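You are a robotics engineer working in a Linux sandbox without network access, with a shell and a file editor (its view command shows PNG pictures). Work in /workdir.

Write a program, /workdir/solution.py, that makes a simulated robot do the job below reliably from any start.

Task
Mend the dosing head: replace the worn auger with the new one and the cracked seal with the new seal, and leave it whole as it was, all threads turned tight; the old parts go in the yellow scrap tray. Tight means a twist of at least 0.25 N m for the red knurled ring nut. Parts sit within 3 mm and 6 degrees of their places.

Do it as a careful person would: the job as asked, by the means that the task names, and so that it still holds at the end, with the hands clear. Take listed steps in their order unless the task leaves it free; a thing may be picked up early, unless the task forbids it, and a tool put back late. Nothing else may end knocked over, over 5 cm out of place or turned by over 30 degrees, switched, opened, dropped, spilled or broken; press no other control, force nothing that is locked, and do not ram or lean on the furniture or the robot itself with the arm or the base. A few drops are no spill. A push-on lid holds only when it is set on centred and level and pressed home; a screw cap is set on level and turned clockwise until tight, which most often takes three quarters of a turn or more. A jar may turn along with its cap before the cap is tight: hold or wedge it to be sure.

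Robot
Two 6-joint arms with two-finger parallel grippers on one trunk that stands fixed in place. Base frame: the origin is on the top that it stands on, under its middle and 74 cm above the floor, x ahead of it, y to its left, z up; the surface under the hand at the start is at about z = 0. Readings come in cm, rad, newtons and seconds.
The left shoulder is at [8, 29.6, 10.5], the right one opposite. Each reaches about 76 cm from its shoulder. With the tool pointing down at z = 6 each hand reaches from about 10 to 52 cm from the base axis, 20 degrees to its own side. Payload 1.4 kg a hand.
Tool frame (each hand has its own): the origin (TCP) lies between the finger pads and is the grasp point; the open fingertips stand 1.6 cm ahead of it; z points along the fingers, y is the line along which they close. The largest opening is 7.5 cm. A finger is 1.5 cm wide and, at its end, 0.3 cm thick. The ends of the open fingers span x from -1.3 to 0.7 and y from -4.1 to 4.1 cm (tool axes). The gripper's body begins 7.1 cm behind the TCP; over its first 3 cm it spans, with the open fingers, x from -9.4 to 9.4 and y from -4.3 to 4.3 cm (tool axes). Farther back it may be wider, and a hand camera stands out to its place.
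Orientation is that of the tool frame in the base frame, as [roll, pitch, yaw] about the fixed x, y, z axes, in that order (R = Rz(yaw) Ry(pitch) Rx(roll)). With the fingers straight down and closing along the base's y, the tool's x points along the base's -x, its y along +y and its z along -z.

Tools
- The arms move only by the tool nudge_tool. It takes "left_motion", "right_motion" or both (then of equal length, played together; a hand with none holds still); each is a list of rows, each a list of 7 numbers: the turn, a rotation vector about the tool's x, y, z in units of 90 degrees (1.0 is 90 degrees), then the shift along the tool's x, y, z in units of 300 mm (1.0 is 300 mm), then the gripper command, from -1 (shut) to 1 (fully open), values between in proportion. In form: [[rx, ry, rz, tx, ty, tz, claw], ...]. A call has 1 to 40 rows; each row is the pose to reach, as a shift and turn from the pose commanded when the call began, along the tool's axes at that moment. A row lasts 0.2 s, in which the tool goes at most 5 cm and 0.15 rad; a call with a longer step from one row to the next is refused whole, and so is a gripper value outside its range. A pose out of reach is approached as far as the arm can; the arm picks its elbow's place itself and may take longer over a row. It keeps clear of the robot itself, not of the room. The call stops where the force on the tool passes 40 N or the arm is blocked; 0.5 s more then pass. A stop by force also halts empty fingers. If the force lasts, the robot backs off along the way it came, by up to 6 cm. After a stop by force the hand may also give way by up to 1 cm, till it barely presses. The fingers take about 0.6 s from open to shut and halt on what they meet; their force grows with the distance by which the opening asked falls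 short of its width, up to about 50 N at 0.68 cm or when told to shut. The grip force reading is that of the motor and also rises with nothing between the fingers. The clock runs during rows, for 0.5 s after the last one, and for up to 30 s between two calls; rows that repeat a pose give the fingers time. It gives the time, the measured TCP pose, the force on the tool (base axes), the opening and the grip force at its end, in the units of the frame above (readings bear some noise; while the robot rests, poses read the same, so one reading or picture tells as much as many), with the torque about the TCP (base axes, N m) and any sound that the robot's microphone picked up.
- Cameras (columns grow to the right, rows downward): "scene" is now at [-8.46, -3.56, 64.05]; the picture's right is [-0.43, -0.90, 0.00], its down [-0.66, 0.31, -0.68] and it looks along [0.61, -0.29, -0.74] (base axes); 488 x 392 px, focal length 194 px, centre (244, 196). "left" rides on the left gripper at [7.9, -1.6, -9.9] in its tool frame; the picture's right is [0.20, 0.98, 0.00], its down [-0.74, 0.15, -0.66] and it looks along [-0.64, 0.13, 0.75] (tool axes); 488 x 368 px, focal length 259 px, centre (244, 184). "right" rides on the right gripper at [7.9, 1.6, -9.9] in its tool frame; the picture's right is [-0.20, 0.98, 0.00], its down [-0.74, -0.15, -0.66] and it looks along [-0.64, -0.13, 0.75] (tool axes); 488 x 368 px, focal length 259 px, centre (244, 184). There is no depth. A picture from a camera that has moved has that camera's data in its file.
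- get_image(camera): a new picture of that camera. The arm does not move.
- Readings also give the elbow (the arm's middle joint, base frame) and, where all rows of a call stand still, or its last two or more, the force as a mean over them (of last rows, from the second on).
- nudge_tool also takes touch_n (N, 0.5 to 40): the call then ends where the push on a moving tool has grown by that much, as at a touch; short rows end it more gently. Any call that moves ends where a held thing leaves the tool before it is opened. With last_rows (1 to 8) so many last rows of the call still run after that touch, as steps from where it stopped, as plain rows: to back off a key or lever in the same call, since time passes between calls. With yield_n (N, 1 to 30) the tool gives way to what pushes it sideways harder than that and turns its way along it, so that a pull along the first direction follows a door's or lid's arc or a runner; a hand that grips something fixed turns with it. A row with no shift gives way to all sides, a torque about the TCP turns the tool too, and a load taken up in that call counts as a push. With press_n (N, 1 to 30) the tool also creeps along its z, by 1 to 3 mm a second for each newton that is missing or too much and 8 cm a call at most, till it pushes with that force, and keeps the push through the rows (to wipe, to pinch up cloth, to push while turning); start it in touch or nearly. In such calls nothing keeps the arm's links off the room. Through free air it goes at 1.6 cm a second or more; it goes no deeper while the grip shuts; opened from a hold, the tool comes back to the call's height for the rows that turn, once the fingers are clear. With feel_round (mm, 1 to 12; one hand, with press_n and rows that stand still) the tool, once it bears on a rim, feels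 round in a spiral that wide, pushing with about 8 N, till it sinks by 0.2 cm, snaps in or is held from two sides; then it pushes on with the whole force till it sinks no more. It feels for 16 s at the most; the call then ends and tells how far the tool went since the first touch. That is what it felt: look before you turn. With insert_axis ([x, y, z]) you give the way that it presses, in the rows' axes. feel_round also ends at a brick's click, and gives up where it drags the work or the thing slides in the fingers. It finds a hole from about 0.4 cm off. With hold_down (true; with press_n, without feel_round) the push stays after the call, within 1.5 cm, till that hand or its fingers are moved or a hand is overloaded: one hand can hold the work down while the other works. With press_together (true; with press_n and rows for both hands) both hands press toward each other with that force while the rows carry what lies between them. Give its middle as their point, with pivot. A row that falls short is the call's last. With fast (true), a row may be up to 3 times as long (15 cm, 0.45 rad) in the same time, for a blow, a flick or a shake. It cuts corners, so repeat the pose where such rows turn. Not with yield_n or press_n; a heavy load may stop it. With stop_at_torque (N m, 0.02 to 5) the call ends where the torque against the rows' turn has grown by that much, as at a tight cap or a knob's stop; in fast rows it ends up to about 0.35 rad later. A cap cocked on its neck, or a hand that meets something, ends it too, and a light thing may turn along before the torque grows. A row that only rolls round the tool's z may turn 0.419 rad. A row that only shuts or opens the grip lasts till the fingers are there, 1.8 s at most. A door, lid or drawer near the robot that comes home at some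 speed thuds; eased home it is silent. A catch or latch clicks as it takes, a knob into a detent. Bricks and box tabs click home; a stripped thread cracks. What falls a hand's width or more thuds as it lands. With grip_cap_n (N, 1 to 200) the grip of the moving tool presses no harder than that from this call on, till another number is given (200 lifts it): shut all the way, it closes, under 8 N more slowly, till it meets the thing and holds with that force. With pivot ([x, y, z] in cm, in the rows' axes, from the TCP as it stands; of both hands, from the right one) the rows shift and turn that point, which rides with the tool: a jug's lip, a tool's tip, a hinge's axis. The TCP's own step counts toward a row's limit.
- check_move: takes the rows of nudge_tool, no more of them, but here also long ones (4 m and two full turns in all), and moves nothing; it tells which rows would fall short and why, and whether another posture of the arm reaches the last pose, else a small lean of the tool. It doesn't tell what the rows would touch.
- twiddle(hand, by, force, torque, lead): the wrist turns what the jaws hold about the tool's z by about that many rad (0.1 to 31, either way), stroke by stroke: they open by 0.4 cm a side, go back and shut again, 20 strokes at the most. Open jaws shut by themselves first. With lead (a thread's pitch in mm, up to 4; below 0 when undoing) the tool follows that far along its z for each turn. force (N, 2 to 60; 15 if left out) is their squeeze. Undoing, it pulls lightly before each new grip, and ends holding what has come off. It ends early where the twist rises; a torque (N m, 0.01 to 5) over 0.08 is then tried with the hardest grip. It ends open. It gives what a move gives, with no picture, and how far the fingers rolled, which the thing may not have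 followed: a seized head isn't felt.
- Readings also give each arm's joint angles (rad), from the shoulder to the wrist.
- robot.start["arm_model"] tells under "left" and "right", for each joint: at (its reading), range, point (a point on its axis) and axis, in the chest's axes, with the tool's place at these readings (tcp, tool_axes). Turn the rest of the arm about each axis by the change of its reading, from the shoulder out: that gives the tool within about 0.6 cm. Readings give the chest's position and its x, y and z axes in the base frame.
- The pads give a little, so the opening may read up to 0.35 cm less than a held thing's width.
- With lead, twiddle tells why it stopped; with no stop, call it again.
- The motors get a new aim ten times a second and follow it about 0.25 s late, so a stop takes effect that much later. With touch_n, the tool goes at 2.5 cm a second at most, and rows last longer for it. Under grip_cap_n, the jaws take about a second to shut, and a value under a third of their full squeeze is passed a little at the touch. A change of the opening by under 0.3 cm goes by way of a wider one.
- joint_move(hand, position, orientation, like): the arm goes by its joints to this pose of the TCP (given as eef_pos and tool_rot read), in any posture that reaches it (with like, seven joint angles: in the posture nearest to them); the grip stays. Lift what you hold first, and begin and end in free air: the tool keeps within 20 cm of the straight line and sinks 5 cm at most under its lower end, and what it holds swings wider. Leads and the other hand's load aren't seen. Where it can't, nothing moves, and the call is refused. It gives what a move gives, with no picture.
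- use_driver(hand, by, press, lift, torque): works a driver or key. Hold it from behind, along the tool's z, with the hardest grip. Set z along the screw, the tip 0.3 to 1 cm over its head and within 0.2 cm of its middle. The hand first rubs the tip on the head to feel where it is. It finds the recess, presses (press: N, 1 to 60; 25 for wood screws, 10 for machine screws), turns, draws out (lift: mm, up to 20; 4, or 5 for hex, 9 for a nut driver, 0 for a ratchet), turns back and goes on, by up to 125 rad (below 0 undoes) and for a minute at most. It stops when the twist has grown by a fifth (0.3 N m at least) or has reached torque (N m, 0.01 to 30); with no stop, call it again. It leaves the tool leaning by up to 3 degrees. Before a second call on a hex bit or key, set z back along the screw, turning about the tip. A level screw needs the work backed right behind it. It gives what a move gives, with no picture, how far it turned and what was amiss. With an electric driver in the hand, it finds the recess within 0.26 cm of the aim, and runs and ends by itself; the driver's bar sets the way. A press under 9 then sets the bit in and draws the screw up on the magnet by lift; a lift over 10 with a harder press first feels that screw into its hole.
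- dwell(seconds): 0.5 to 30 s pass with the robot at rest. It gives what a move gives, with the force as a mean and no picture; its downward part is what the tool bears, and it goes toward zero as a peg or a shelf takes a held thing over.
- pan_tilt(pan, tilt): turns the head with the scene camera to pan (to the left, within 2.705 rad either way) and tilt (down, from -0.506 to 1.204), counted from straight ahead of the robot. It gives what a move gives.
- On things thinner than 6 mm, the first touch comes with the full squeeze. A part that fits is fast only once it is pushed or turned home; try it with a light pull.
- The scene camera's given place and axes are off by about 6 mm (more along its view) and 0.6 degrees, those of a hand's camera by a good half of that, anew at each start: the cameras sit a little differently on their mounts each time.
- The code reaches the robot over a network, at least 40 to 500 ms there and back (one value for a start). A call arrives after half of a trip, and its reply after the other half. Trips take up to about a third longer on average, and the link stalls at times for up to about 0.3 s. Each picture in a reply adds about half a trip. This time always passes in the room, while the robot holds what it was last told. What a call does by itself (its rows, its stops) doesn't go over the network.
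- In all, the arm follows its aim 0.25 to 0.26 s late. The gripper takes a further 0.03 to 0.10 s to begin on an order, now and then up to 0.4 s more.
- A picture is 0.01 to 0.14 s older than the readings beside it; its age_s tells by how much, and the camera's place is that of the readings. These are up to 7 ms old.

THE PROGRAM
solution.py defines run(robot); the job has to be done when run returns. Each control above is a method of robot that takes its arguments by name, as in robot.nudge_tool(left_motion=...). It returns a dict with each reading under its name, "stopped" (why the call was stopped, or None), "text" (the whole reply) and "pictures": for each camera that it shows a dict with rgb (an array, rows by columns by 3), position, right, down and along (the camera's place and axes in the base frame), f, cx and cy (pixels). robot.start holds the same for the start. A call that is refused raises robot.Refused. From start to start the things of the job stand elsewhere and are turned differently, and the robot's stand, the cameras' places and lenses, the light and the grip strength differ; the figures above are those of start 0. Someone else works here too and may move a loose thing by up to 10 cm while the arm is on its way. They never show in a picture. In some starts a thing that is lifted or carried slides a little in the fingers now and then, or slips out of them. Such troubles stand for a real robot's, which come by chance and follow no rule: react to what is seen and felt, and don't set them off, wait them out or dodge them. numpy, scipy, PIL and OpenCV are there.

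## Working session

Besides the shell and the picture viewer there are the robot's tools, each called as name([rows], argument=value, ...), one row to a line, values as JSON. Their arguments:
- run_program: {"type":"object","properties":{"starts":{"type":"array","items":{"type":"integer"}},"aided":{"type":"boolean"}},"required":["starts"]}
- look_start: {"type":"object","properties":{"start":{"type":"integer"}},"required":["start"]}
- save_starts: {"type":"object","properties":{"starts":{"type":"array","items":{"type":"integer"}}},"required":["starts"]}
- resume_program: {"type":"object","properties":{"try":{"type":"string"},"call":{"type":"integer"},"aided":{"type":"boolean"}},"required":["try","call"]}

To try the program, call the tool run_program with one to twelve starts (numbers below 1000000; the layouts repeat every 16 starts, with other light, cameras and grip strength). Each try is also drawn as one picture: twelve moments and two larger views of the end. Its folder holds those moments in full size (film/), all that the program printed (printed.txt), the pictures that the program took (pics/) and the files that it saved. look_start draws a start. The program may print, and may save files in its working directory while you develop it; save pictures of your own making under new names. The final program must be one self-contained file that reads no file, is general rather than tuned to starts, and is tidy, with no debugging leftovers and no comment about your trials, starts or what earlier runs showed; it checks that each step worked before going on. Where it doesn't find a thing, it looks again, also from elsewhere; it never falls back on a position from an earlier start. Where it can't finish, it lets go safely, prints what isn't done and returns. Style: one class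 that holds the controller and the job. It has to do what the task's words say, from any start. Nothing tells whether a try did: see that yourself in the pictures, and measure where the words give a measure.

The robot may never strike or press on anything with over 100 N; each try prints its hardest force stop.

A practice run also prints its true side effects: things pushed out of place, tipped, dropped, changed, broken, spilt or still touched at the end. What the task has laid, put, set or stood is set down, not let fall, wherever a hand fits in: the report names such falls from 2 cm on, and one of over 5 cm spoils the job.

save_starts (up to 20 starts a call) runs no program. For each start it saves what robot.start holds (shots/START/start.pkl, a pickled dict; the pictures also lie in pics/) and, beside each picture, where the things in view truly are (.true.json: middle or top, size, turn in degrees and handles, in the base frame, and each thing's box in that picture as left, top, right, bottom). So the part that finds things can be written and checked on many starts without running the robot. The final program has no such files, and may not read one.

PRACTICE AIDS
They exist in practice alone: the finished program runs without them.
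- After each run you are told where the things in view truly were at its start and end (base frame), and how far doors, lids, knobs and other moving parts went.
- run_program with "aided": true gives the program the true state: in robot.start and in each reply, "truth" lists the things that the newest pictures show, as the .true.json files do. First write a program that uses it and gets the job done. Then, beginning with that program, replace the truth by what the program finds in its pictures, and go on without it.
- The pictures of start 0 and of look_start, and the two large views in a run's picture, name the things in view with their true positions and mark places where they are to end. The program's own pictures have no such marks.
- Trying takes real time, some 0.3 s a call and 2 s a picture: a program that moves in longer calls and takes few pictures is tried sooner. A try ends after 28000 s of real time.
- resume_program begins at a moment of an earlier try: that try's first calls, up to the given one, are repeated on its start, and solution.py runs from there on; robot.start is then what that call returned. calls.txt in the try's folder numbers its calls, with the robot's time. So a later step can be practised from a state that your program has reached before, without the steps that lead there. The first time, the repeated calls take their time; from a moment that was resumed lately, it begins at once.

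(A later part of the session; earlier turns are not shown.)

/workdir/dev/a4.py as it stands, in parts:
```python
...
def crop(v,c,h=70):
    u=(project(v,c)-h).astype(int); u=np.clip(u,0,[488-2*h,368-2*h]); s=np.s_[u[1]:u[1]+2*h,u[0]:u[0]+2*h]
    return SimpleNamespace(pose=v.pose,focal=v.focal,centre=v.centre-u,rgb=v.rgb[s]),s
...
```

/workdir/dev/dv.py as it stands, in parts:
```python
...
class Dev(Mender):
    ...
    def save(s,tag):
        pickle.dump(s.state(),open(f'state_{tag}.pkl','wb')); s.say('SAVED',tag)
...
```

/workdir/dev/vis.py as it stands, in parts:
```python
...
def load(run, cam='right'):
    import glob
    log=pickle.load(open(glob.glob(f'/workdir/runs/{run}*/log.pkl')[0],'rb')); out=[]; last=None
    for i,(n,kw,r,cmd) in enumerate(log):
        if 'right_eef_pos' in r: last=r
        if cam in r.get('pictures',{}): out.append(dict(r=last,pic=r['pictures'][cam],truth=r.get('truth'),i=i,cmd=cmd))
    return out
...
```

```bash
cd /workdir; sed -n 1060,1562p solution.py
```

```text
        if not (self.line(moved(start, Z * 2), 0.4, within=1.3) and self.line(moved(start, Z * height), 1.2)):
            name = self.held.name
            self.line(start, 0.6)
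            self.let_go()
            raise Setback(f"the {name} would not come off")

    def check_hold(self, view):
        """Note how the part sits in the fingers now. Returns whether the picture shows it there."""
        part = self.held
        start = self.pose @ part.in_hand
        if part.marks is AUGER:
            axes = np.c_[np.cross(self.pose[:3, 1], start[:3, 2]), self.pose[:3, 1], start[:3, 2]]
            score, pose = fit_auger(view, part.colour, start, freedoms((0.08, 0.08, 0.4), 0.02, axes)[:, :4])
            seen = score > 0.35
        else:
            mask = view.masks[part.colour]
            best = fit(view, [([part.marks], mask, ~mask & view.open)], start,
                       freedoms((0.5, 0.03, 0.01), 0.003, self.pose[:3, :3]), (14, 8, 4, 2, 2))
            seen, pose = best.points > 20, best.pose
        if seen:
            part.in_hand = inverse(self.pose) @ pose
        return seen

    def upright_at(self, place, offset=0.0):
        """The tool pose that stands the held part upright at a place."""
        tool = inverse(self.held.in_hand)
        return frame(place, (self.heading(place) + offset - bearing(tool[:3, 1]) + np.pi / 2) * Z) @ tool

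    def let_go(self, rise=3.0):
        part, self.held = self.held, None
        part.pose, part.fell = self.pose @ part.in_hand, False
        self.grip(self.gap + 1.4)
        self.rise(rise)

    def set_down(self, goal, above=3.0):
        self.travel(moved(goal, Z * above))
        self.touch_down(goal, 2.5)
        self.let_go()

    def foot(self):
        return put(self.pose, self.held.in_hand[:3, 3])

    def bear(self, poses, force=2.5):
        """Go through these poses while bearing down on the held part's foot."""
        self.must(self.through(poses, 3.0, free=False, push=(-force * Z, self.held.in_hand[:3, 3])),
                  f"the {self.held.name} met something")

    def stir(self, middle, radius, offset, force):
        """Bear on the held part's foot and take it once round a small circle, turning the hand to that offset."""
        turns = np.linspace(self.offset(self.held.in_hand[:3, 3]), offset, 9)
        steps = np.vstack([radius * toward_all(np.arange(8) * np.pi / 4), np.zeros(3)])
        self.bear([self.upright_at(middle + step, turn) for step, turn in zip(steps, turns)], force)

    def land(self, place, offset):
        """Set the held part's foot on a place, from just over it."""
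        if self.foot()[2] < place[2] + 0.2:
            self.line(self.upright_at(place + Z * 0.9, offset), 0.6)
        self.settle(self.upright_at(place + Z * 0.4, offset), self.held.in_hand[:3, 3], (0.1, 0.1, 0.25))
        self.through([self.upright_at(place + Z * up, offset) for up in (0.25, 0.1, -0.05, -0.15)], free=False)

    def seek(self, hole, steps, radius, sweep):
        """Try the held part's foot at these steps from a hole, till it sinks in. Returns whether it did.

        The steps are counted along the hand's heading and across it. At each, the foot is stirred
        within that radius while the hand sweeps through these offsets; where the foot gives, it is
        rocked there with more force.
        """
        for place in put(frame(hole, (self.heading(hole) + sweep[0]) * Z), steps):
            self.land(place, sweep[0])
            for before, after in zip(sweep, sweep[1:]):
                level = self.foot()[2]
                self.stir(np.r_[(0.4 * place + 0.6 * self.foot())[:2], level - 0.1], radius, after, 2.5)
                while self.foot()[2] < min(level - 0.1, hole[2]):
                    level = self.foot()[2]
                    if level < hole[2] - 0.55:
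                        return True
                    self.stir(self.foot() - Z * 0.1, 0.08, before, 5)
                    before, after = after, before
                if self.foot()[2] < hole[2] - 0.55:
                    return True
        self.rise(2)
        return False

    def push_home(self, height):
        """Slide the held part down till its foot bears at that height, and let it go."""
        for force in (3, 6, 9):
            foot, offset = self.foot(), self.offset(self.held.in_hand[:3, 3])
            levels = np.r_[np.arange(foot[2] - 0.2, height, -0.2), [height] * 3]
            self.bear([self.upright_at(np.r_[foot[:2], level], offset + 0.02 * (-1) ** index)
                       for index, level in enumerate(levels)], force)
            if self.foot()[2] < height + 0.25:
                break
        if self.foot()[2] > height + 0.6:
            self.line(moved(self.pose, Z * 2.5), 0.5)
            return False
        self.let_go()
        return True

    def in_tray(self, part, view):
        """Whether a picture shows the part near its pose, with the tray's yellow all round it."""
        pose = self.sight(view, part, part.pose)
        floor = view.tray | view.masks["yellow"]
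        return pose is not None and share_round(view, silhouette(view, [part.marks], pose), floor, 5) > 0.6

    def scrap(self, part):
        """Lay the held part in the scrap tray: the auger at its far end, the seal at its near end."""
        self.tray = self.find_tray()
        along, across, _, middle = self.tray[:3].T
        spot = middle + along * np.sign(along @ (middle - self.base)) * (3.5 if part.marks is AUGER else -2.2)
        across = self.heading(spot) + wrapped(bearing(across) - self.heading(spot), np.pi)
        for heading, lean in lattice((across, self.heading(spot)), (-20, -10) if part.marks is AUGER else [0]):
            goal = hand(spot, heading, lean * DEG)
            hull = put(goal @ part.in_hand, part.hull)
            lowest = min(hull[:, 2].min(), self.lowest(goal, 0))
            shift = spot - (hull.min(0) + hull.max(0)) / 2
            goal = moved(goal, [*shift[:2], spot[2] - lowest])
            if self.posture(goal) is not None and self.posture(moved(goal, Z * 5)) is not None:
                break
        self.travel(moved(goal, Z * 5))
        view = self.look()
        round_it = project(view, spot + 3 * toward_all(np.arange(36) * 10 * DEG))[None]
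        if sample(view.masks["table"], round_it).sum() > 2:
            raise Setback("the scrap tray is no longer where it was")
        self.touch_down(goal, 2.5)
        self.let_go(5)
        if not self.in_tray(part, self.look()):
            raise Setback(f"the {part.name} is not in the scrap tray")

    # ------------------------------------------------------------ the rings

    def pick_ring(self, ring):
        self.grip(ring.width + 1.6)
        self.locate(ring)
        if on_its_side(ring.pose):
            self.pick_edgewise(ring)
            self.park_ring(ring)
            raise Setback(f"the {ring.name} stood on its edge")
        place, choices, mounted = ring.pose[:3, 3], [], self.on_head(ring)
        for offset, lean in lattice(range(-90, 91, 15), (0, 10, 20, 30)):
            pose = hand(place, self.heading(place) + offset * DEG, lean * DEG) @ frame([-0.15, 0, -1.25])
            pose = moved(pose, Z * (place[2] + 0.25 * mounted - self.lowest(pose, 0)))
            choices.append((abs(offset) / 100 + lean / 8, self.gap, [pose]))
        self.close_on(ring, self.roomiest(choices)[1], 2.5, touch=not mounted)
        self.lift()

    def pick_edgewise(self, ring):
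        """Take a ring that stands on its edge by its two faces."""
        place, heading = middle_of(ring, ring.pose) * [1, 1, 0], bearing(ring.pose[:3, 2])
        place += Z * (self.fixed_height(place) + 3.0)
        self.grip(3.0)
        choices = [(abs(lean) / 20, self.gap, [hand(place, heading + turn * DEG, lean * DEG)])
                   for turn, lean in lattice((-90, 90), range(-30, 31, 15))]
        self.close_on(ring, self.roomiest(choices)[1], width=RING_HEIGHT)

    def park_ring(self, ring):
        """Lay the held ring on the table; one held by its faces is set down aslant, so that it tips flat."""
        spot = self.free_spots(11)[0]
        aslant = hand(spot + Z * 2.4, self.heading(spot)) @ frame(turn=40 * DEG * X)
        self.set_down(aslant if on_its_side(ring.in_hand) else self.upright_at(spot))
        ring.pose = frame(spot)
        self.posts[ring.name] = spot, 2.5, RING_HEIGHT

    def mount_ring(self, ring):
        """Set the held ring on the spigot, and look whether it sits there."""
        if ring.in_hand[2, 2] > -np.cos(14 * DEG):
            self.park_ring(ring)
            self.pick_ring(ring)
        self.travel(self.upright_at(self.head[:3, 3] + Z * (SOCKET_TOP + 2.5)))
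        view = self.look()
        if self.check_hold(view):
            head = self.sight_plate(view)
            hole = put(head, Z * SOCKET_TOP)
            self.descend(self.upright_at(hole + Z * 0.4))
            if self.seek(hole, RING_STEPS, 0.08, (0, 0)) and self.push_home(head[2, 3] + ring.seat):
                seat = moved(head, Z * ring.seat)
                seen = self.sight(self.look(), ring, seat, (0.3, 0.3, 0.2), [0.005])
                if seen is None or norm((seen - seat)[:3, 3]) > 0.6:
                    raise Setback(f"the {ring.name} is not seated")
                ring.pose = self.seated(ring)
                return
        self.park_ring(ring)
        raise Setback(f"the {ring.name} would not go over the spigot")

    # ------------------------------------------------------------ the augers

    def auger_grip(self, pose, along=AUGER_GRIP, lean=-30, turn=0, tilt=0):
        """A grip on a lying auger, with the fingertips on the ground; by default one to stand it up."""
        place = put(pose, Z * along)
        tool = hand(place, bearing(pose[:3, 2]) + turn * DEG) @ frame(turn=tilt * DEG * X)
        tool = tool @ frame(turn=-lean * DEG * Y)
        depth = self.lowest(tool, 3.2) - (place[2] - AUGER_RADIUS)
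        return tool @ frame(Z * depth / -tool[2, 2])

    def pick_auger(self, auger):
        if self.on_head(auger) and (self.setbacks % 2 == 0 or self.stands(auger)):
            return self.pull_auger(auger)
        self.grip(4.2)
        self.locate(auger)
        choices = [((4.2 - gap) / 2, gap, [self.auger_grip(auger.pose)]) for gap in (4.2, 3.7, 3.2)]
        for along, lean, turn, tilt in lattice((2.1, 3, 3.9, 4.8, 5.7), range(-30, 41, 10), (0, 180),
                                               (-16, -8, 0, 8, 16)):
            cost = 1.5 + abs(along - 3.6) / 4 + abs(lean) / 50 + abs(tilt) / 5
            choices.append((cost, 3.2, [self.auger_grip(auger.pose, along, lean, turn, tilt)]))
        gap, grasp = self.roomiest(choices)
        self.grip(gap)
        self.close_on(auger, grasp, 3.2, touch=True)
        self.lift()

    def lay_auger(self, auger):
        """Lay the held auger where there is room for a grip that can stand it up."""
        tool, choices = inverse(auger.in_hand), []
        for rank, spot in enumerate(self.free_spots(12)[:60]):
            for offset in range(-120, 121, 30):
                pose = lying(spot + Z * AUGER_RADIUS, self.heading(spot) + offset * DEG)
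                choices.append((rank / 60, 4.2, [pose @ tool, self.auger_grip(pose)]))
        self.set_down(self.roomiest(choices)[1])

    def pull_auger(self, auger):
        """Draw the auger out of its socket."""
        self.grip(4.5)
        auger.pose = self.seated(auger)
        place = auger.pose[:3, 3]
        grasp = hand(place + Z * 6.1, self.heading(place), 50 * DEG)
        self.travel(moved(grasp, Z * 4))
        self.descend(grasp)
        self.settle(grasp, within=(0.25, 0.25, 0.5))
        self.grip(0)
        if abs(self.gap - auger.width) > 0.25:
            raise Setback(f"the fingers did not get hold of the {auger.name}")
        auger.in_hand, self.held = inverse(self.pose) @ auger.pose, auger
        self.draw_off(3)
        self.posts["head"] = place, 2.4, SOCKET_TOP

    def seat_auger(self, auger):
        """Stand the held auger in the square socket."""
        if abs(auger.in_hand[2, 2] + 0.5) > 0.1 or auger.in_hand[0, 3] < 3.2:
            self.lay_auger(auger)
            self.pick_auger(auger)
        hole, sweep = put(self.head, Z * SOCKET_TOP), AUGER_SWEEP * DEG * (-1) ** self.setbacks
        self.travel(self.upright_at(hole + Z * 3, sweep[0]))
        self.descend(self.upright_at(hole + Z * 0.6, sweep[0]))
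        head = self.sight_stack(self.look())
        if not (self.seek(put(head, Z * SOCKET_TOP), AUGER_STEPS, 0.25, sweep)
                and self.push_home(head[2, 3] + auger.seat)):
            self.lay_auger(auger)
            raise Setback(f"the {auger.name} would not go into the socket")
        self.posts["head"] = self.head[:3, 3], 2.4, AUGER_FOOT + AUGER_LENGTH
        if not self.stands(auger):
            raise Setback(f"the {auger.name} does not stand in the socket")

    def stands(self, auger):
        """Look whether the auger stands on the head."""
        view = self.look_at(self.head[:3, 3] + Z * 11.5)
        return fit_auger(view, auger.colour, self.seated(auger), freedoms((0.2, 0.2, 0.4))[:, :3])[0] > 0.12

    # ------------------------------------------------------------ the nut and the tube

    def beside_nut(self):
        heading = self.heading(self.head[:3, 3])
        return hand(self.head[:3, 3] - 7.5 * toward(heading) + Z * 11.5, heading)

    def nut_rise(self):
        """Look from beside the nut how far it stands above its height when tight."""
        view = self.look()
        head, mask = self.fit_plate(view), view.masks["reddish"] & view.open
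        seen = fit(view, [([NUT + Z * NUT_FOOT], mask, ~mask & view.open)], head,
                   freedoms((0.02, 0.02, 0.6), 0.002), (12, 6, 3, 2, 2))
        return (seen.pose - head)[2, 3] if seen.points > 20 else np.inf

    def straddle(self):
        """Bring the open fingers round the nut, from beside it and past the tube. Returns the place to grip."""
        heading = self.heading(self.head[:3, 3])
        self.line(hand(self.head[:3, 3] + Z * 11.5, heading))
        place = put(self.sight_plate(self.look()), Z * (NUT_FOOT + 3.6))
        self.descend(hand(place, heading))
        return place

    def upright(self, place):
        """The pose with the fingers straight down at a place, and the hand turned as it is."""
        return hand(place, bearing(self.pose[:3, 1]) - np.pi / 2)

    def grip_nut(self, place, offset, force):
        """Centre the open fingers, so that they don't drag the nut, turn to that offset and grip."""
        self.grip(FULL_GAP)
        self.play([self.near(self.upright(place), self.joints)])
        self.roll(self.offset() - offset)
        self.grip(0, force)
        if abs(self.gap - NUT_WIDTH) > 0.4:
            self.grip(FULL_GAP)
            raise Setback("the fingers did not get hold of the ring nut")

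    def leave_nut(self, place):
        self.grip(FULL_GAP)
        self.line(self.upright(place + Z * 3.5), 1.5)
        self.roll(self.offset())
        self.line(self.beside_nut())

    def nut_gives(self):
        """Pull lightly on the nut, and keep the pull. Returns whether the nut comes up."""
        level = self.pose[2, 3]
        self.line(moved(self.pose, Z), free=False)
        return self.pose[2, 3] > level + 0.5

    def unscrew(self):
        """Undo the nut till it comes up off its thread, and leave it resting there."""
        self.grip(FULL_GAP)
        self.travel(self.beside_nut())
        place = self.straddle()
        for _ in range(STROKES):
            self.grip_nut(place, -STROKE / 2, 30)
            level = self.pose[2, 3]
            free = self.nut_gives()
            if not free:
                self.must(self.roll(-STROKE), "the ring nut did not turn")
                free = self.pose[2, 3] > level + 0.5 and self.nut_gives()
            if free:
                self.line(moved(self.pose, Z * (level + 0.3 - self.pose[2, 3])), 0.4, free=False)
                return self.leave_nut(place)
        self.leave_nut(place)
        raise Setback("the ring nut did not come loose")

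    def tighten(self, place):
        """Turn the nut on in small steps with the hardest grip. Returns whether it bears the twist for tight."""
        self.grip_nut(place, 0, 200)
        for _ in range(20):
            self.roll(0.02)
            if self.reply["right_torque"][2] > TIGHT:
                return True
        return False

    def screw_down(self):
        """Run the nut down with a light grip that may slip, tighten it, and look whether it is down."""
        place = self.straddle()
        for _ in range(STROKES):
            self.grip_nut(place, STROKE / 2, 10)
            tight = not self.roll(STROKE, 0.16, stop_at_torque=0.15) and self.tighten(place)
            if tight:
                break
        self.leave_nut(place)
        if not tight or self.nut_rise() > 0.25:
            raise Setback("the ring nut did not come down tight")

    def tube_heading(self, middle, heading):
        """Look which way along this heading the top of a tube points that lies in its nut."""
        view = self.look_at(middle, wrapped(heading + np.pi / 2 - self.heading(middle), np.pi) * 0.8)
        return min(heading, heading + np.pi, key=lambda way: flange_width(view, middle, toward(way)))

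    def stand_up(self, tube):
        """Stand a lying tube up by its nut, tipping it so low over the table that it cannot slide out.

        If the hand cannot lean far enough back to begin with, the tube is only laid where it can.
        """
        self.grip(FULL_GAP)
        middle = middle_of(tube, tube.pose)
        heading = self.tube_heading(middle, bearing(tube.pose[:3, 2]))
        tube.pose = lying(middle, heading, NUT_HEIGHT)
        grips = [(lean, hand(middle, heading, lean * DEG) @ frame(turn=turn * DEG * Z))
                 for lean, turn in lattice(range(-40, 41, 10), (0, 180))]
        choices = [(abs(lean) / 20 + 5 * (lean > -40), self.gap, [grip]) for lean, grip in grips
                   if self.is_clear(put(grip, hand_points(self.gap)), 0, 2.5)]
        self.close_on(tube, self.roomiest(choices)[1], width=NUT_WIDTH)
        try:
            tipping = frame(turn=76 * DEG * Y * np.sign(tube.in_hand[0, 2]) * (tube.in_hand[2, 2] < -0.4))
            starts = [lying(spot + Z * 4, self.heading(spot) + turn * DEG, NUT_HEIGHT) @ inverse(tube.in_hand)
                      for spot in self.free_spots(18)[:20] for turn in (-90, 90)]
            start = self.roomiest([(norm(between(self.pose, pose)[3:]), self.gap, [pose, pose @ tipping])
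                                   for pose in starts])[1]
            self.travel(start)
            self.must(self.line(start @ tipping, 1.2, free=False), "the tube could not be stood up")
            self.touch_down(moved(start @ tipping, -Z * 1.5), 2.5)
        finally:
            if self.held:
                self.let_go(6)
                tube.pose, tube.fell = frame(self.pose[:3, 3] * [1, 1, 0]), True

    def pick_tube(self, tube):
        """Take the tube, with the nut hanging from its flange."""
        mounted = self.on_head(tube)
        if mounted:
            tube.pose = self.seated(tube)
            self.unscrew()
        self.grip(tube.width + 2.4)
        if not mounted:
            self.locate(tube)
            if on_its_side(tube.pose):
                self.stand_up(tube)
                raise Setback("the tube lay on its side")
        place, drop = tube.pose[:3, 3], (NUT_HANG - NUT_RISE) * mounted
        self.close_on(tube, hand(place + Z * (drop + 5.9), self.heading(place), 30 * DEG), 4)
        tube.in_hand = tube.in_hand @ frame(Z * (drop - NUT_HANG))
        self.draw_off(9.8 if mounted else 5.5)
        self.posts["head"] = self.head[:3, 3], 2.4, AUGER_FOOT + AUGER_LENGTH
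        self.check_hold(self.look())

    def park_tube(self, tube):
        """Stand the tube where it is not in the way of the hand at the head."""
        behind = self.head[:3, 3] - 10 * toward(self.heading(self.head[:3, 3]))
        spot = min(self.free_spots(15), key=lambda spot: norm(spot - behind) < 13)
        goal = self.upright_at(spot)
        self.travel(moved(goal, Z * 2))
        self.line(moved(goal, Z * (1 - NUT_HANG)), 0.6)
        self.touch_down(moved(goal, -Z * NUT_HANG), 1.5)
        self.let_go(5)
        tube.pose = frame(spot)
        self.posts[tube.name] = spot, 3.0, TUBE_LENGTH

    def mount_tube(self, tube):
        """Lower the held tube over the auger till it stands on the brass ring, and screw the nut down."""
        goal = self.upright_at(put(self.head, Z * (TUBE_FOOT - NUT_HANG)))
        above = moved(goal, Z * (AUGER_FOOT + AUGER_LENGTH + 0.4 - TUBE_FOOT))
        self.travel(moved(above, Z * NUT_HANG))
        self.descend(above)
        self.settle(above, put(tube.in_hand, Z * NUT_HANG))
        self.line(moved(goal, -0.5 * Z), 0.4, free=False, touch_n=9)
        if (self.pose - goal)[2, 3] > 0.9:
            self.line(above, 1.2)
            self.park_tube(tube)
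            raise Setback("the tube would not go down over the auger")
        self.posts["head"] = self.head[:3, 3], 3.2, TUBE_FOOT + TUBE_LENGTH
        self.let_go(4)
        self.grip(FULL_GAP)
        self.travel(self.beside_nut())
        if self.nut_rise() > NUT_RISE + 0.4:
            raise Setback("the ring nut does not sit on its thread")
        self.screw_down()

    # ------------------------------------------------------------ the job

    def survey(self):
        self.find_head()
        self.calibrate()
        for part in (self.tube, self.worn, self.brass, self.cracked):
            part.pose = self.seated(part)

    def carry(self, part, pick, place):
        """Pick a part, unless it is in the fingers already, and place it."""
        if self.held is not part:
            pick(part)
        place(part)

    def discard(self, part, pick):
        """Carry an old part to the scrap tray, unless a try before has laid it there.

        One that fell into the tray is taken up again and set down, if the fingers can get at it.
        """
        to_set_down = self.held is part or self.on_head(part) or (part.fell and self.setbacks < TRIES / 3)
        if to_set_down or not self.in_tray(part, self.locate(part)):
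            self.carry(part, pick, self.scrap)

    def withdraw(self):
        """Put down what is still in the fingers, and take the hand away."""
        part = self.held
        if part is self.tube:
            self.park_tube(part)
        elif part is not None:
            (self.lay_auger if part.marks is AUGER else self.park_ring)(part)
        self.stand_off()

    def attempt(self, name, step, *details):
        """Try a step till it works; after each setback the hand gets into free air.

        A picture that holds nothing to fit ends in a ValueError, an IndexError or a cv2.error.
        """
        troubles = Setback, self.robot.Refused, ValueError, IndexError, cv2.error
        for self.setbacks in range(TRIES):
            try:
                step(*details)
                return True
            except troubles as trouble:
                print(f"Trying to {name}: {trouble}")
            with contextlib.suppress(*troubles):
                if self.held is None:
                    self.grip(self.gap + 1.4)
                self.rise(3)
        return False

    def steps(self):
        return [
            ("find the dosing head", self.survey),
            ("take off the ring nut and the tube", self.carry, self.tube, self.pick_tube, self.park_tube),
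            ("scrap the worn auger", self.discard, self.worn, self.pick_auger),
            ("take off the brass ring", self.carry, self.brass, self.pick_ring, self.park_ring),
            ("scrap the cracked seal", self.discard, self.cracked, self.pick_ring),
            ("fit the new seal", self.carry, self.seal, self.pick_ring, self.mount_ring),
            ("put the brass ring back", self.carry, self.brass, self.pick_ring, self.mount_ring),
            ("fit the new auger", self.carry, self.auger, self.pick_auger, self.seat_auger),
            ("put the tube back and turn the ring nut tight", self.carry, self.tube, self.pick_tube, self.mount_tube),
        ]

    def mend(self):
        """Go through the steps. One that fails ends the job, unless it is an old part that got lost."""
        undone, stuck = [], False
        for name, step, *details in self.steps():
            if stuck or not self.attempt(name, step, *details):
                undone.append(name)
                stuck = stuck or step != self.discard or self.held is not None or self.on_head(details[0])
        if not self.attempt("take the hand clear", self.withdraw):
            undone.append("take the hand clear")
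        print("Not done: " + "; ".join(undone) if undone else "The dosing head is mended.")


def run(robot):
    Mender(robot).mend()
```

```bash
cd /workdir/runs/064_start162; ls; ls pics | head -100 | tr '\n' ' '; echo; awk 'NR>=215 && NR<=262' calls.txt | cut -c1-200; cat printed.txt | head
```

```text
calls.txt
film
film.png
pics
printed.txt
solution.py
000_left.json 000_left.png 000_right.json 000_right.png 000_scene.json 000_scene.png 001_scene.json 001_scene.png 003_right.json 003_right.png 006_right.json 006_right.png 008_right.json 008_right.png 011_right.json 011_right.png 013_right.json 013_right.png 016_right.json 016_right.png 018_right.json 018_right.png 024_right.json 024_right.png 095_right.json 095_right.png 101_right.json 101_right.png 119_scene.json 119_scene.png 121_right.json 121_right.png 127_right.json 127_right.png 130_right.json 130_right.png 132_right.json 132_right.png 137_right.json 137_right.png 149_right.json 149_right.png 151_right.json 151_right.png 155_right.json 155_right.png 156_scene.json 156_scene.png 158_right.json 158_right.png 164_right.json 164_right.png 168_right.json 168_right.png 170_right.json 170_right.png 180_right.json 180_right.png 183_right.json 183_right.png 197_right.json 197_right.png 200_right.json 200_right.png 203_right.json 203_right.png 212_right.json 212_right.png 215_right.json 215_right.png 226_right.json 226_right.png 229_right.json 229_right.png 231_right.json 231_right.png 233_right.json 233_right.png 236_right.json 236_right.png 239_right.json 239_right.png 248_right.json 248_right.png 259_right.json 259_right.png 263_right.json 263_right.png 271_right.json 271_right.png 279_right.json 279_right.png 281_right.json 281_right.png 283_right.json 283_right.png 285_right.json 285_right.png 288_right.json 288_right.png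 
215 358.7 s nudge_tool
216 359.9 s nudge_tool
217 361.1 s nudge_tool
218 361.9 s nudge_tool
219 363.0 s nudge_tool
220 364.6 s nudge_tool
221 365.8 s nudge_tool
222 371.1 s nudge_tool
223 371.1 s get_image
224 373.6 s nudge_tool
225 378.9 s nudge_tool
226 379.0 s get_image
227 381.2 s nudge_tool
228 383.0 s nudge_tool
229 384.2 s nudge_tool
230 385.4 s nudge_tool
231 386.2 s nudge_tool
232 387.4 s nudge_tool
233 389.0 s nudge_tool
234 389.1 s get_image
235 395.9 s nudge_tool
236 397.0 s dwell
237 398.2 s nudge_tool
238 399.8 s nudge_tool
239 400.9 s nudge_tool
240 406.0 s nudge_tool
241 406.1 s get_image
242 410.9 s nudge_tool
243 410.9 s get_image
244 415.4 s nudge_tool
245 415.5 s get_image
246 418.8 s nudge_tool
247 418.9 s get_image
248 426.4 s nudge_tool
249 426.4 s get_image
250 430.7 s nudge_tool
251 430.7 s get_image
252 433.8 s nudge_tool
253 433.8 s get_image
254 438.5 s nudge_tool
255 438.6 s get_image
256 443.7 s nudge_tool
257 443.8 s get_image
258 447.7 s nudge_tool
259 447.8 s get_image
260 448.4 s get_image
261 456.3 s nudge_tool
262 456.4 s get_image
Trying to fit the new auger: the new auger has slipped out of the fingers
Trying to fit the new auger: the new auger was not found
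Trying to fit the new auger: the new auger was not found
Trying to fit the new auger: the new auger was not found
Trying to fit the new auger: the new auger was not found
Trying to fit the new auger: the new auger was not found
Trying to fit the new auger: the new auger was not found
Trying to fit the new auger: the new auger was not found
Trying to fit the new auger: the new auger was not found
Trying to fit the new auger: the new auger was not found
```

```bash
cd /workdir/runs/064_start162; ls pics/*.png | sed 's/pics\///' | tr '\n' ' ' | cut -c500-1200; echo; python - <<'E'
from PIL import Image, ImageDraw
import glob, json
fs=sorted(glob.glob('pics/*_right.png'))
fs=[f for f in fs if 255<=int(f[5:8])<=296]
W=Image.new('RGB',(488*4,368*((len(fs)+3)//4)))
for i,f in enumerate(fs):
    im=Image.open(f).convert('RGB'); ImageDraw.Draw(im).text((5,5),f,fill='yellow')
    W.paste(im,((i%4)*488,(i//4)*368))
    j=json.load(open(f.replace('.png','.json'))); print(f,j.get('position'),j.get('along'))
W.resize((W.width*3//4,W.height*3//4)).save('/tmp/m162.png')
E
```

```text
png 229_right.png 231_right.png 233_right.png 236_right.png 239_right.png 248_right.png 259_right.png 263_right.png 271_right.png 279_right.png 281_right.png 283_right.png 285_right.png 288_right.png 290_right.png 292_right.png 294_right.png 296_right.png 298_right.png 299_scene.png 301_right.png 303_right.png 305_right.png 307_right.png 310_right.png 315_right.png 317_right.png 319_right.png 322_right.png 324_right.png 326_right.png 327_scene.png 329_right.png 331_right.png 333_right.png 336_right.png 338_right.png 343_right.png 346_right.png 348_right.png 350_right.png 352_right.png 354_right.png 355_scene.png 357_right.png 359_right.png 361_right.png 363_right.png 366_right.png 371_right.p

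pics/259_right.png [24.05, -36.48, 19.95] [0.5693, -0.3608, -0.7388]
pics/263_right.png [31.95, -40.81, 17.41] [-0.1496, -0.1335, -0.9797]
pics/271_right.png [32.23, -40.38, 17.09] [-0.1707, -0.1212, -0.9778]
pics/279_right.png [27.15, -28.55, 22.67] [0.5131, 0.4342, -0.7404]
pics/281_right.png [22.85, -40.05, 19.13] [0.6608, 0.0556, -0.7486]
pics/283_right.png [24.71, -33.82, 19.26] [0.6141, 0.2821, -0.7371]
pics/285_right.png [39.75, -31.86, 18.16] [0.6657, 0.4317, -0.6087]
pics/288_right.png [26.33, -57.87, 18.27] [0.7526, -0.2343, -0.6154]
pics/290_right.png [24.21, -31.96, 24.37] [0.7391, -0.2369, -0.6305]
pics/292_right.png [35.52, -33.97, 22.57] [0.8536, -0.2473, -0.4584]
pics/294_right.png [40.5, -27.97, 22.12] [0.5344, 0.7045, -0.4671]
pics/296_right.png [24.62, -14.72, 26.13] [0.6003, -0.262, -0.7557]
```

View /tmp/m162.png

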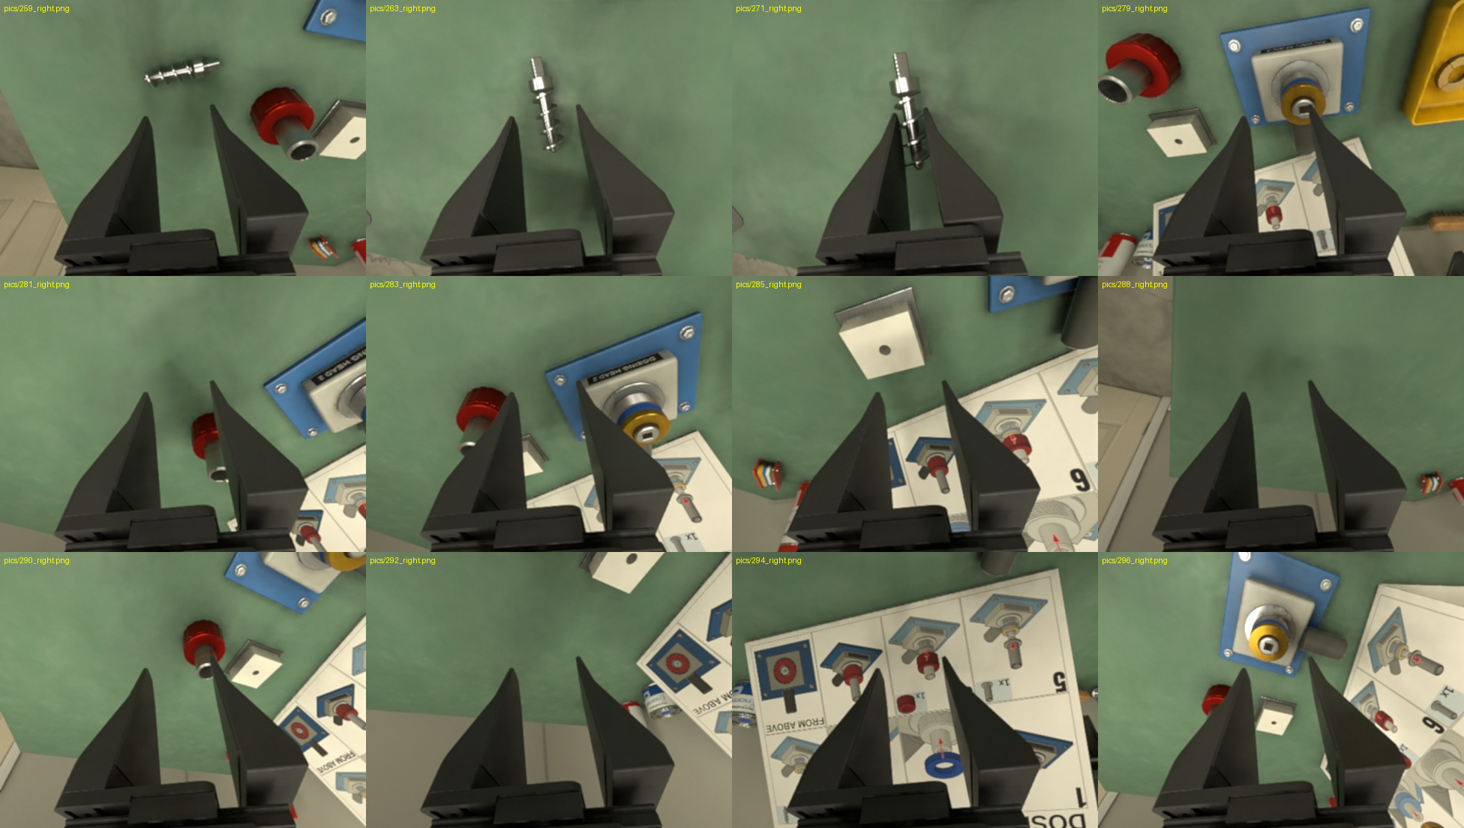

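```bash
cd /workdir/runs; python - <<'E'
from PIL import Image, ImageDraw
import glob, json, numpy as np
starts=[156,157,158,160,161,164,165,166,167]
W=Image.new('RGB',(300*6,300*3))
for i,s in enumerate(starts):
    fs=sorted(glob.glob(f'064_start{s}/pics/*_right.png'))
    head=np.array([40.7,-27.2,0]) if s==160 else np.array([33.6,-20.2,0])
    # order from the end: nut_rise, straddle, nut_rise, check_hold, close_on, locate, stands
    for k,f in enumerate((fs[-7],fs[-1])):
        j=json.load(open(f.replace('.png','.json')))
        R=np.array([j['right'],j['down'],j['along']]); p=R@(head+[0,0,8]-np.array(j['position']))
        u,v=j['cx']+j['f']*p[0]/p[2],j['cy']+j['f']*p[1]/p[2]
        im=Image.open(f).convert('RGB').crop((int(u-110),int(v-110),int(u+110),int(v+110))).resize((300,300),Image.BICUBIC)
        ImageDraw.Draw(im).text((5,5),f'{s} '+f[-13:],fill='yellow')
        W.paste(im,(((i%3)*2+k)*300,(i//3)*300))
W.save('/tmp/m064.png')
E
cd /workdir; cmp solution.py dev/final_064.py && cmp solution.py runs/064_start167/solution.py && echo unchanged; grep -nE "open\(|truth|pickle|imwrite|\.save" solution.py
```

```text
unchanged
```

View /tmp/m064.png

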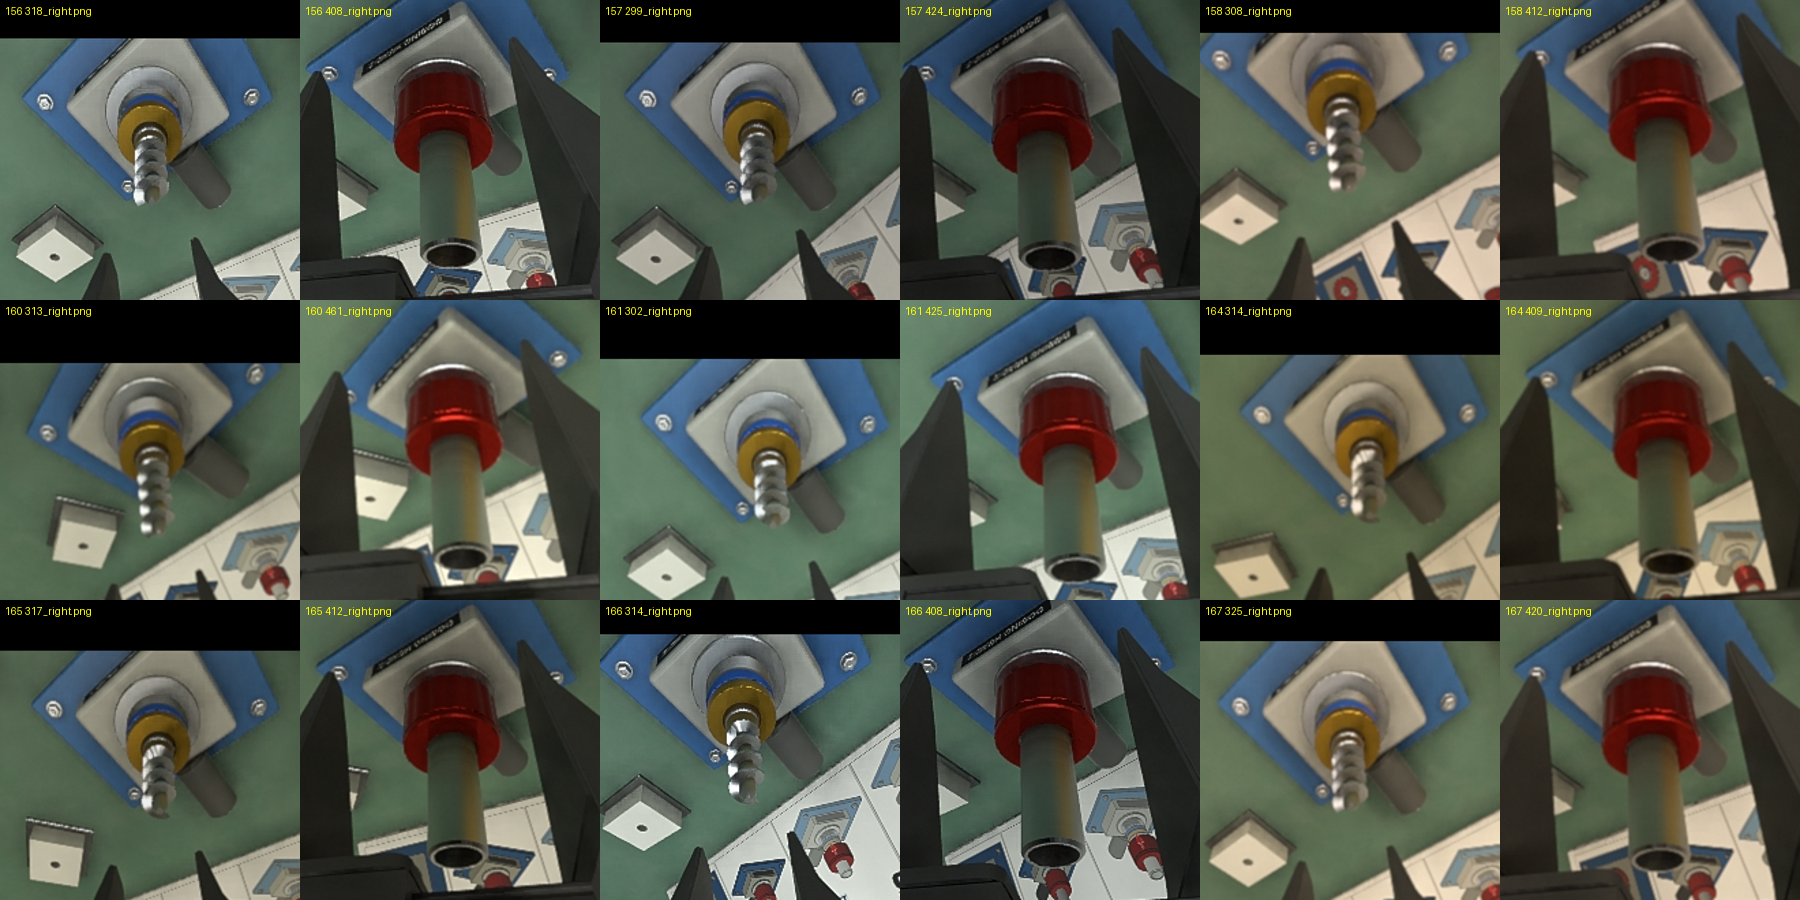

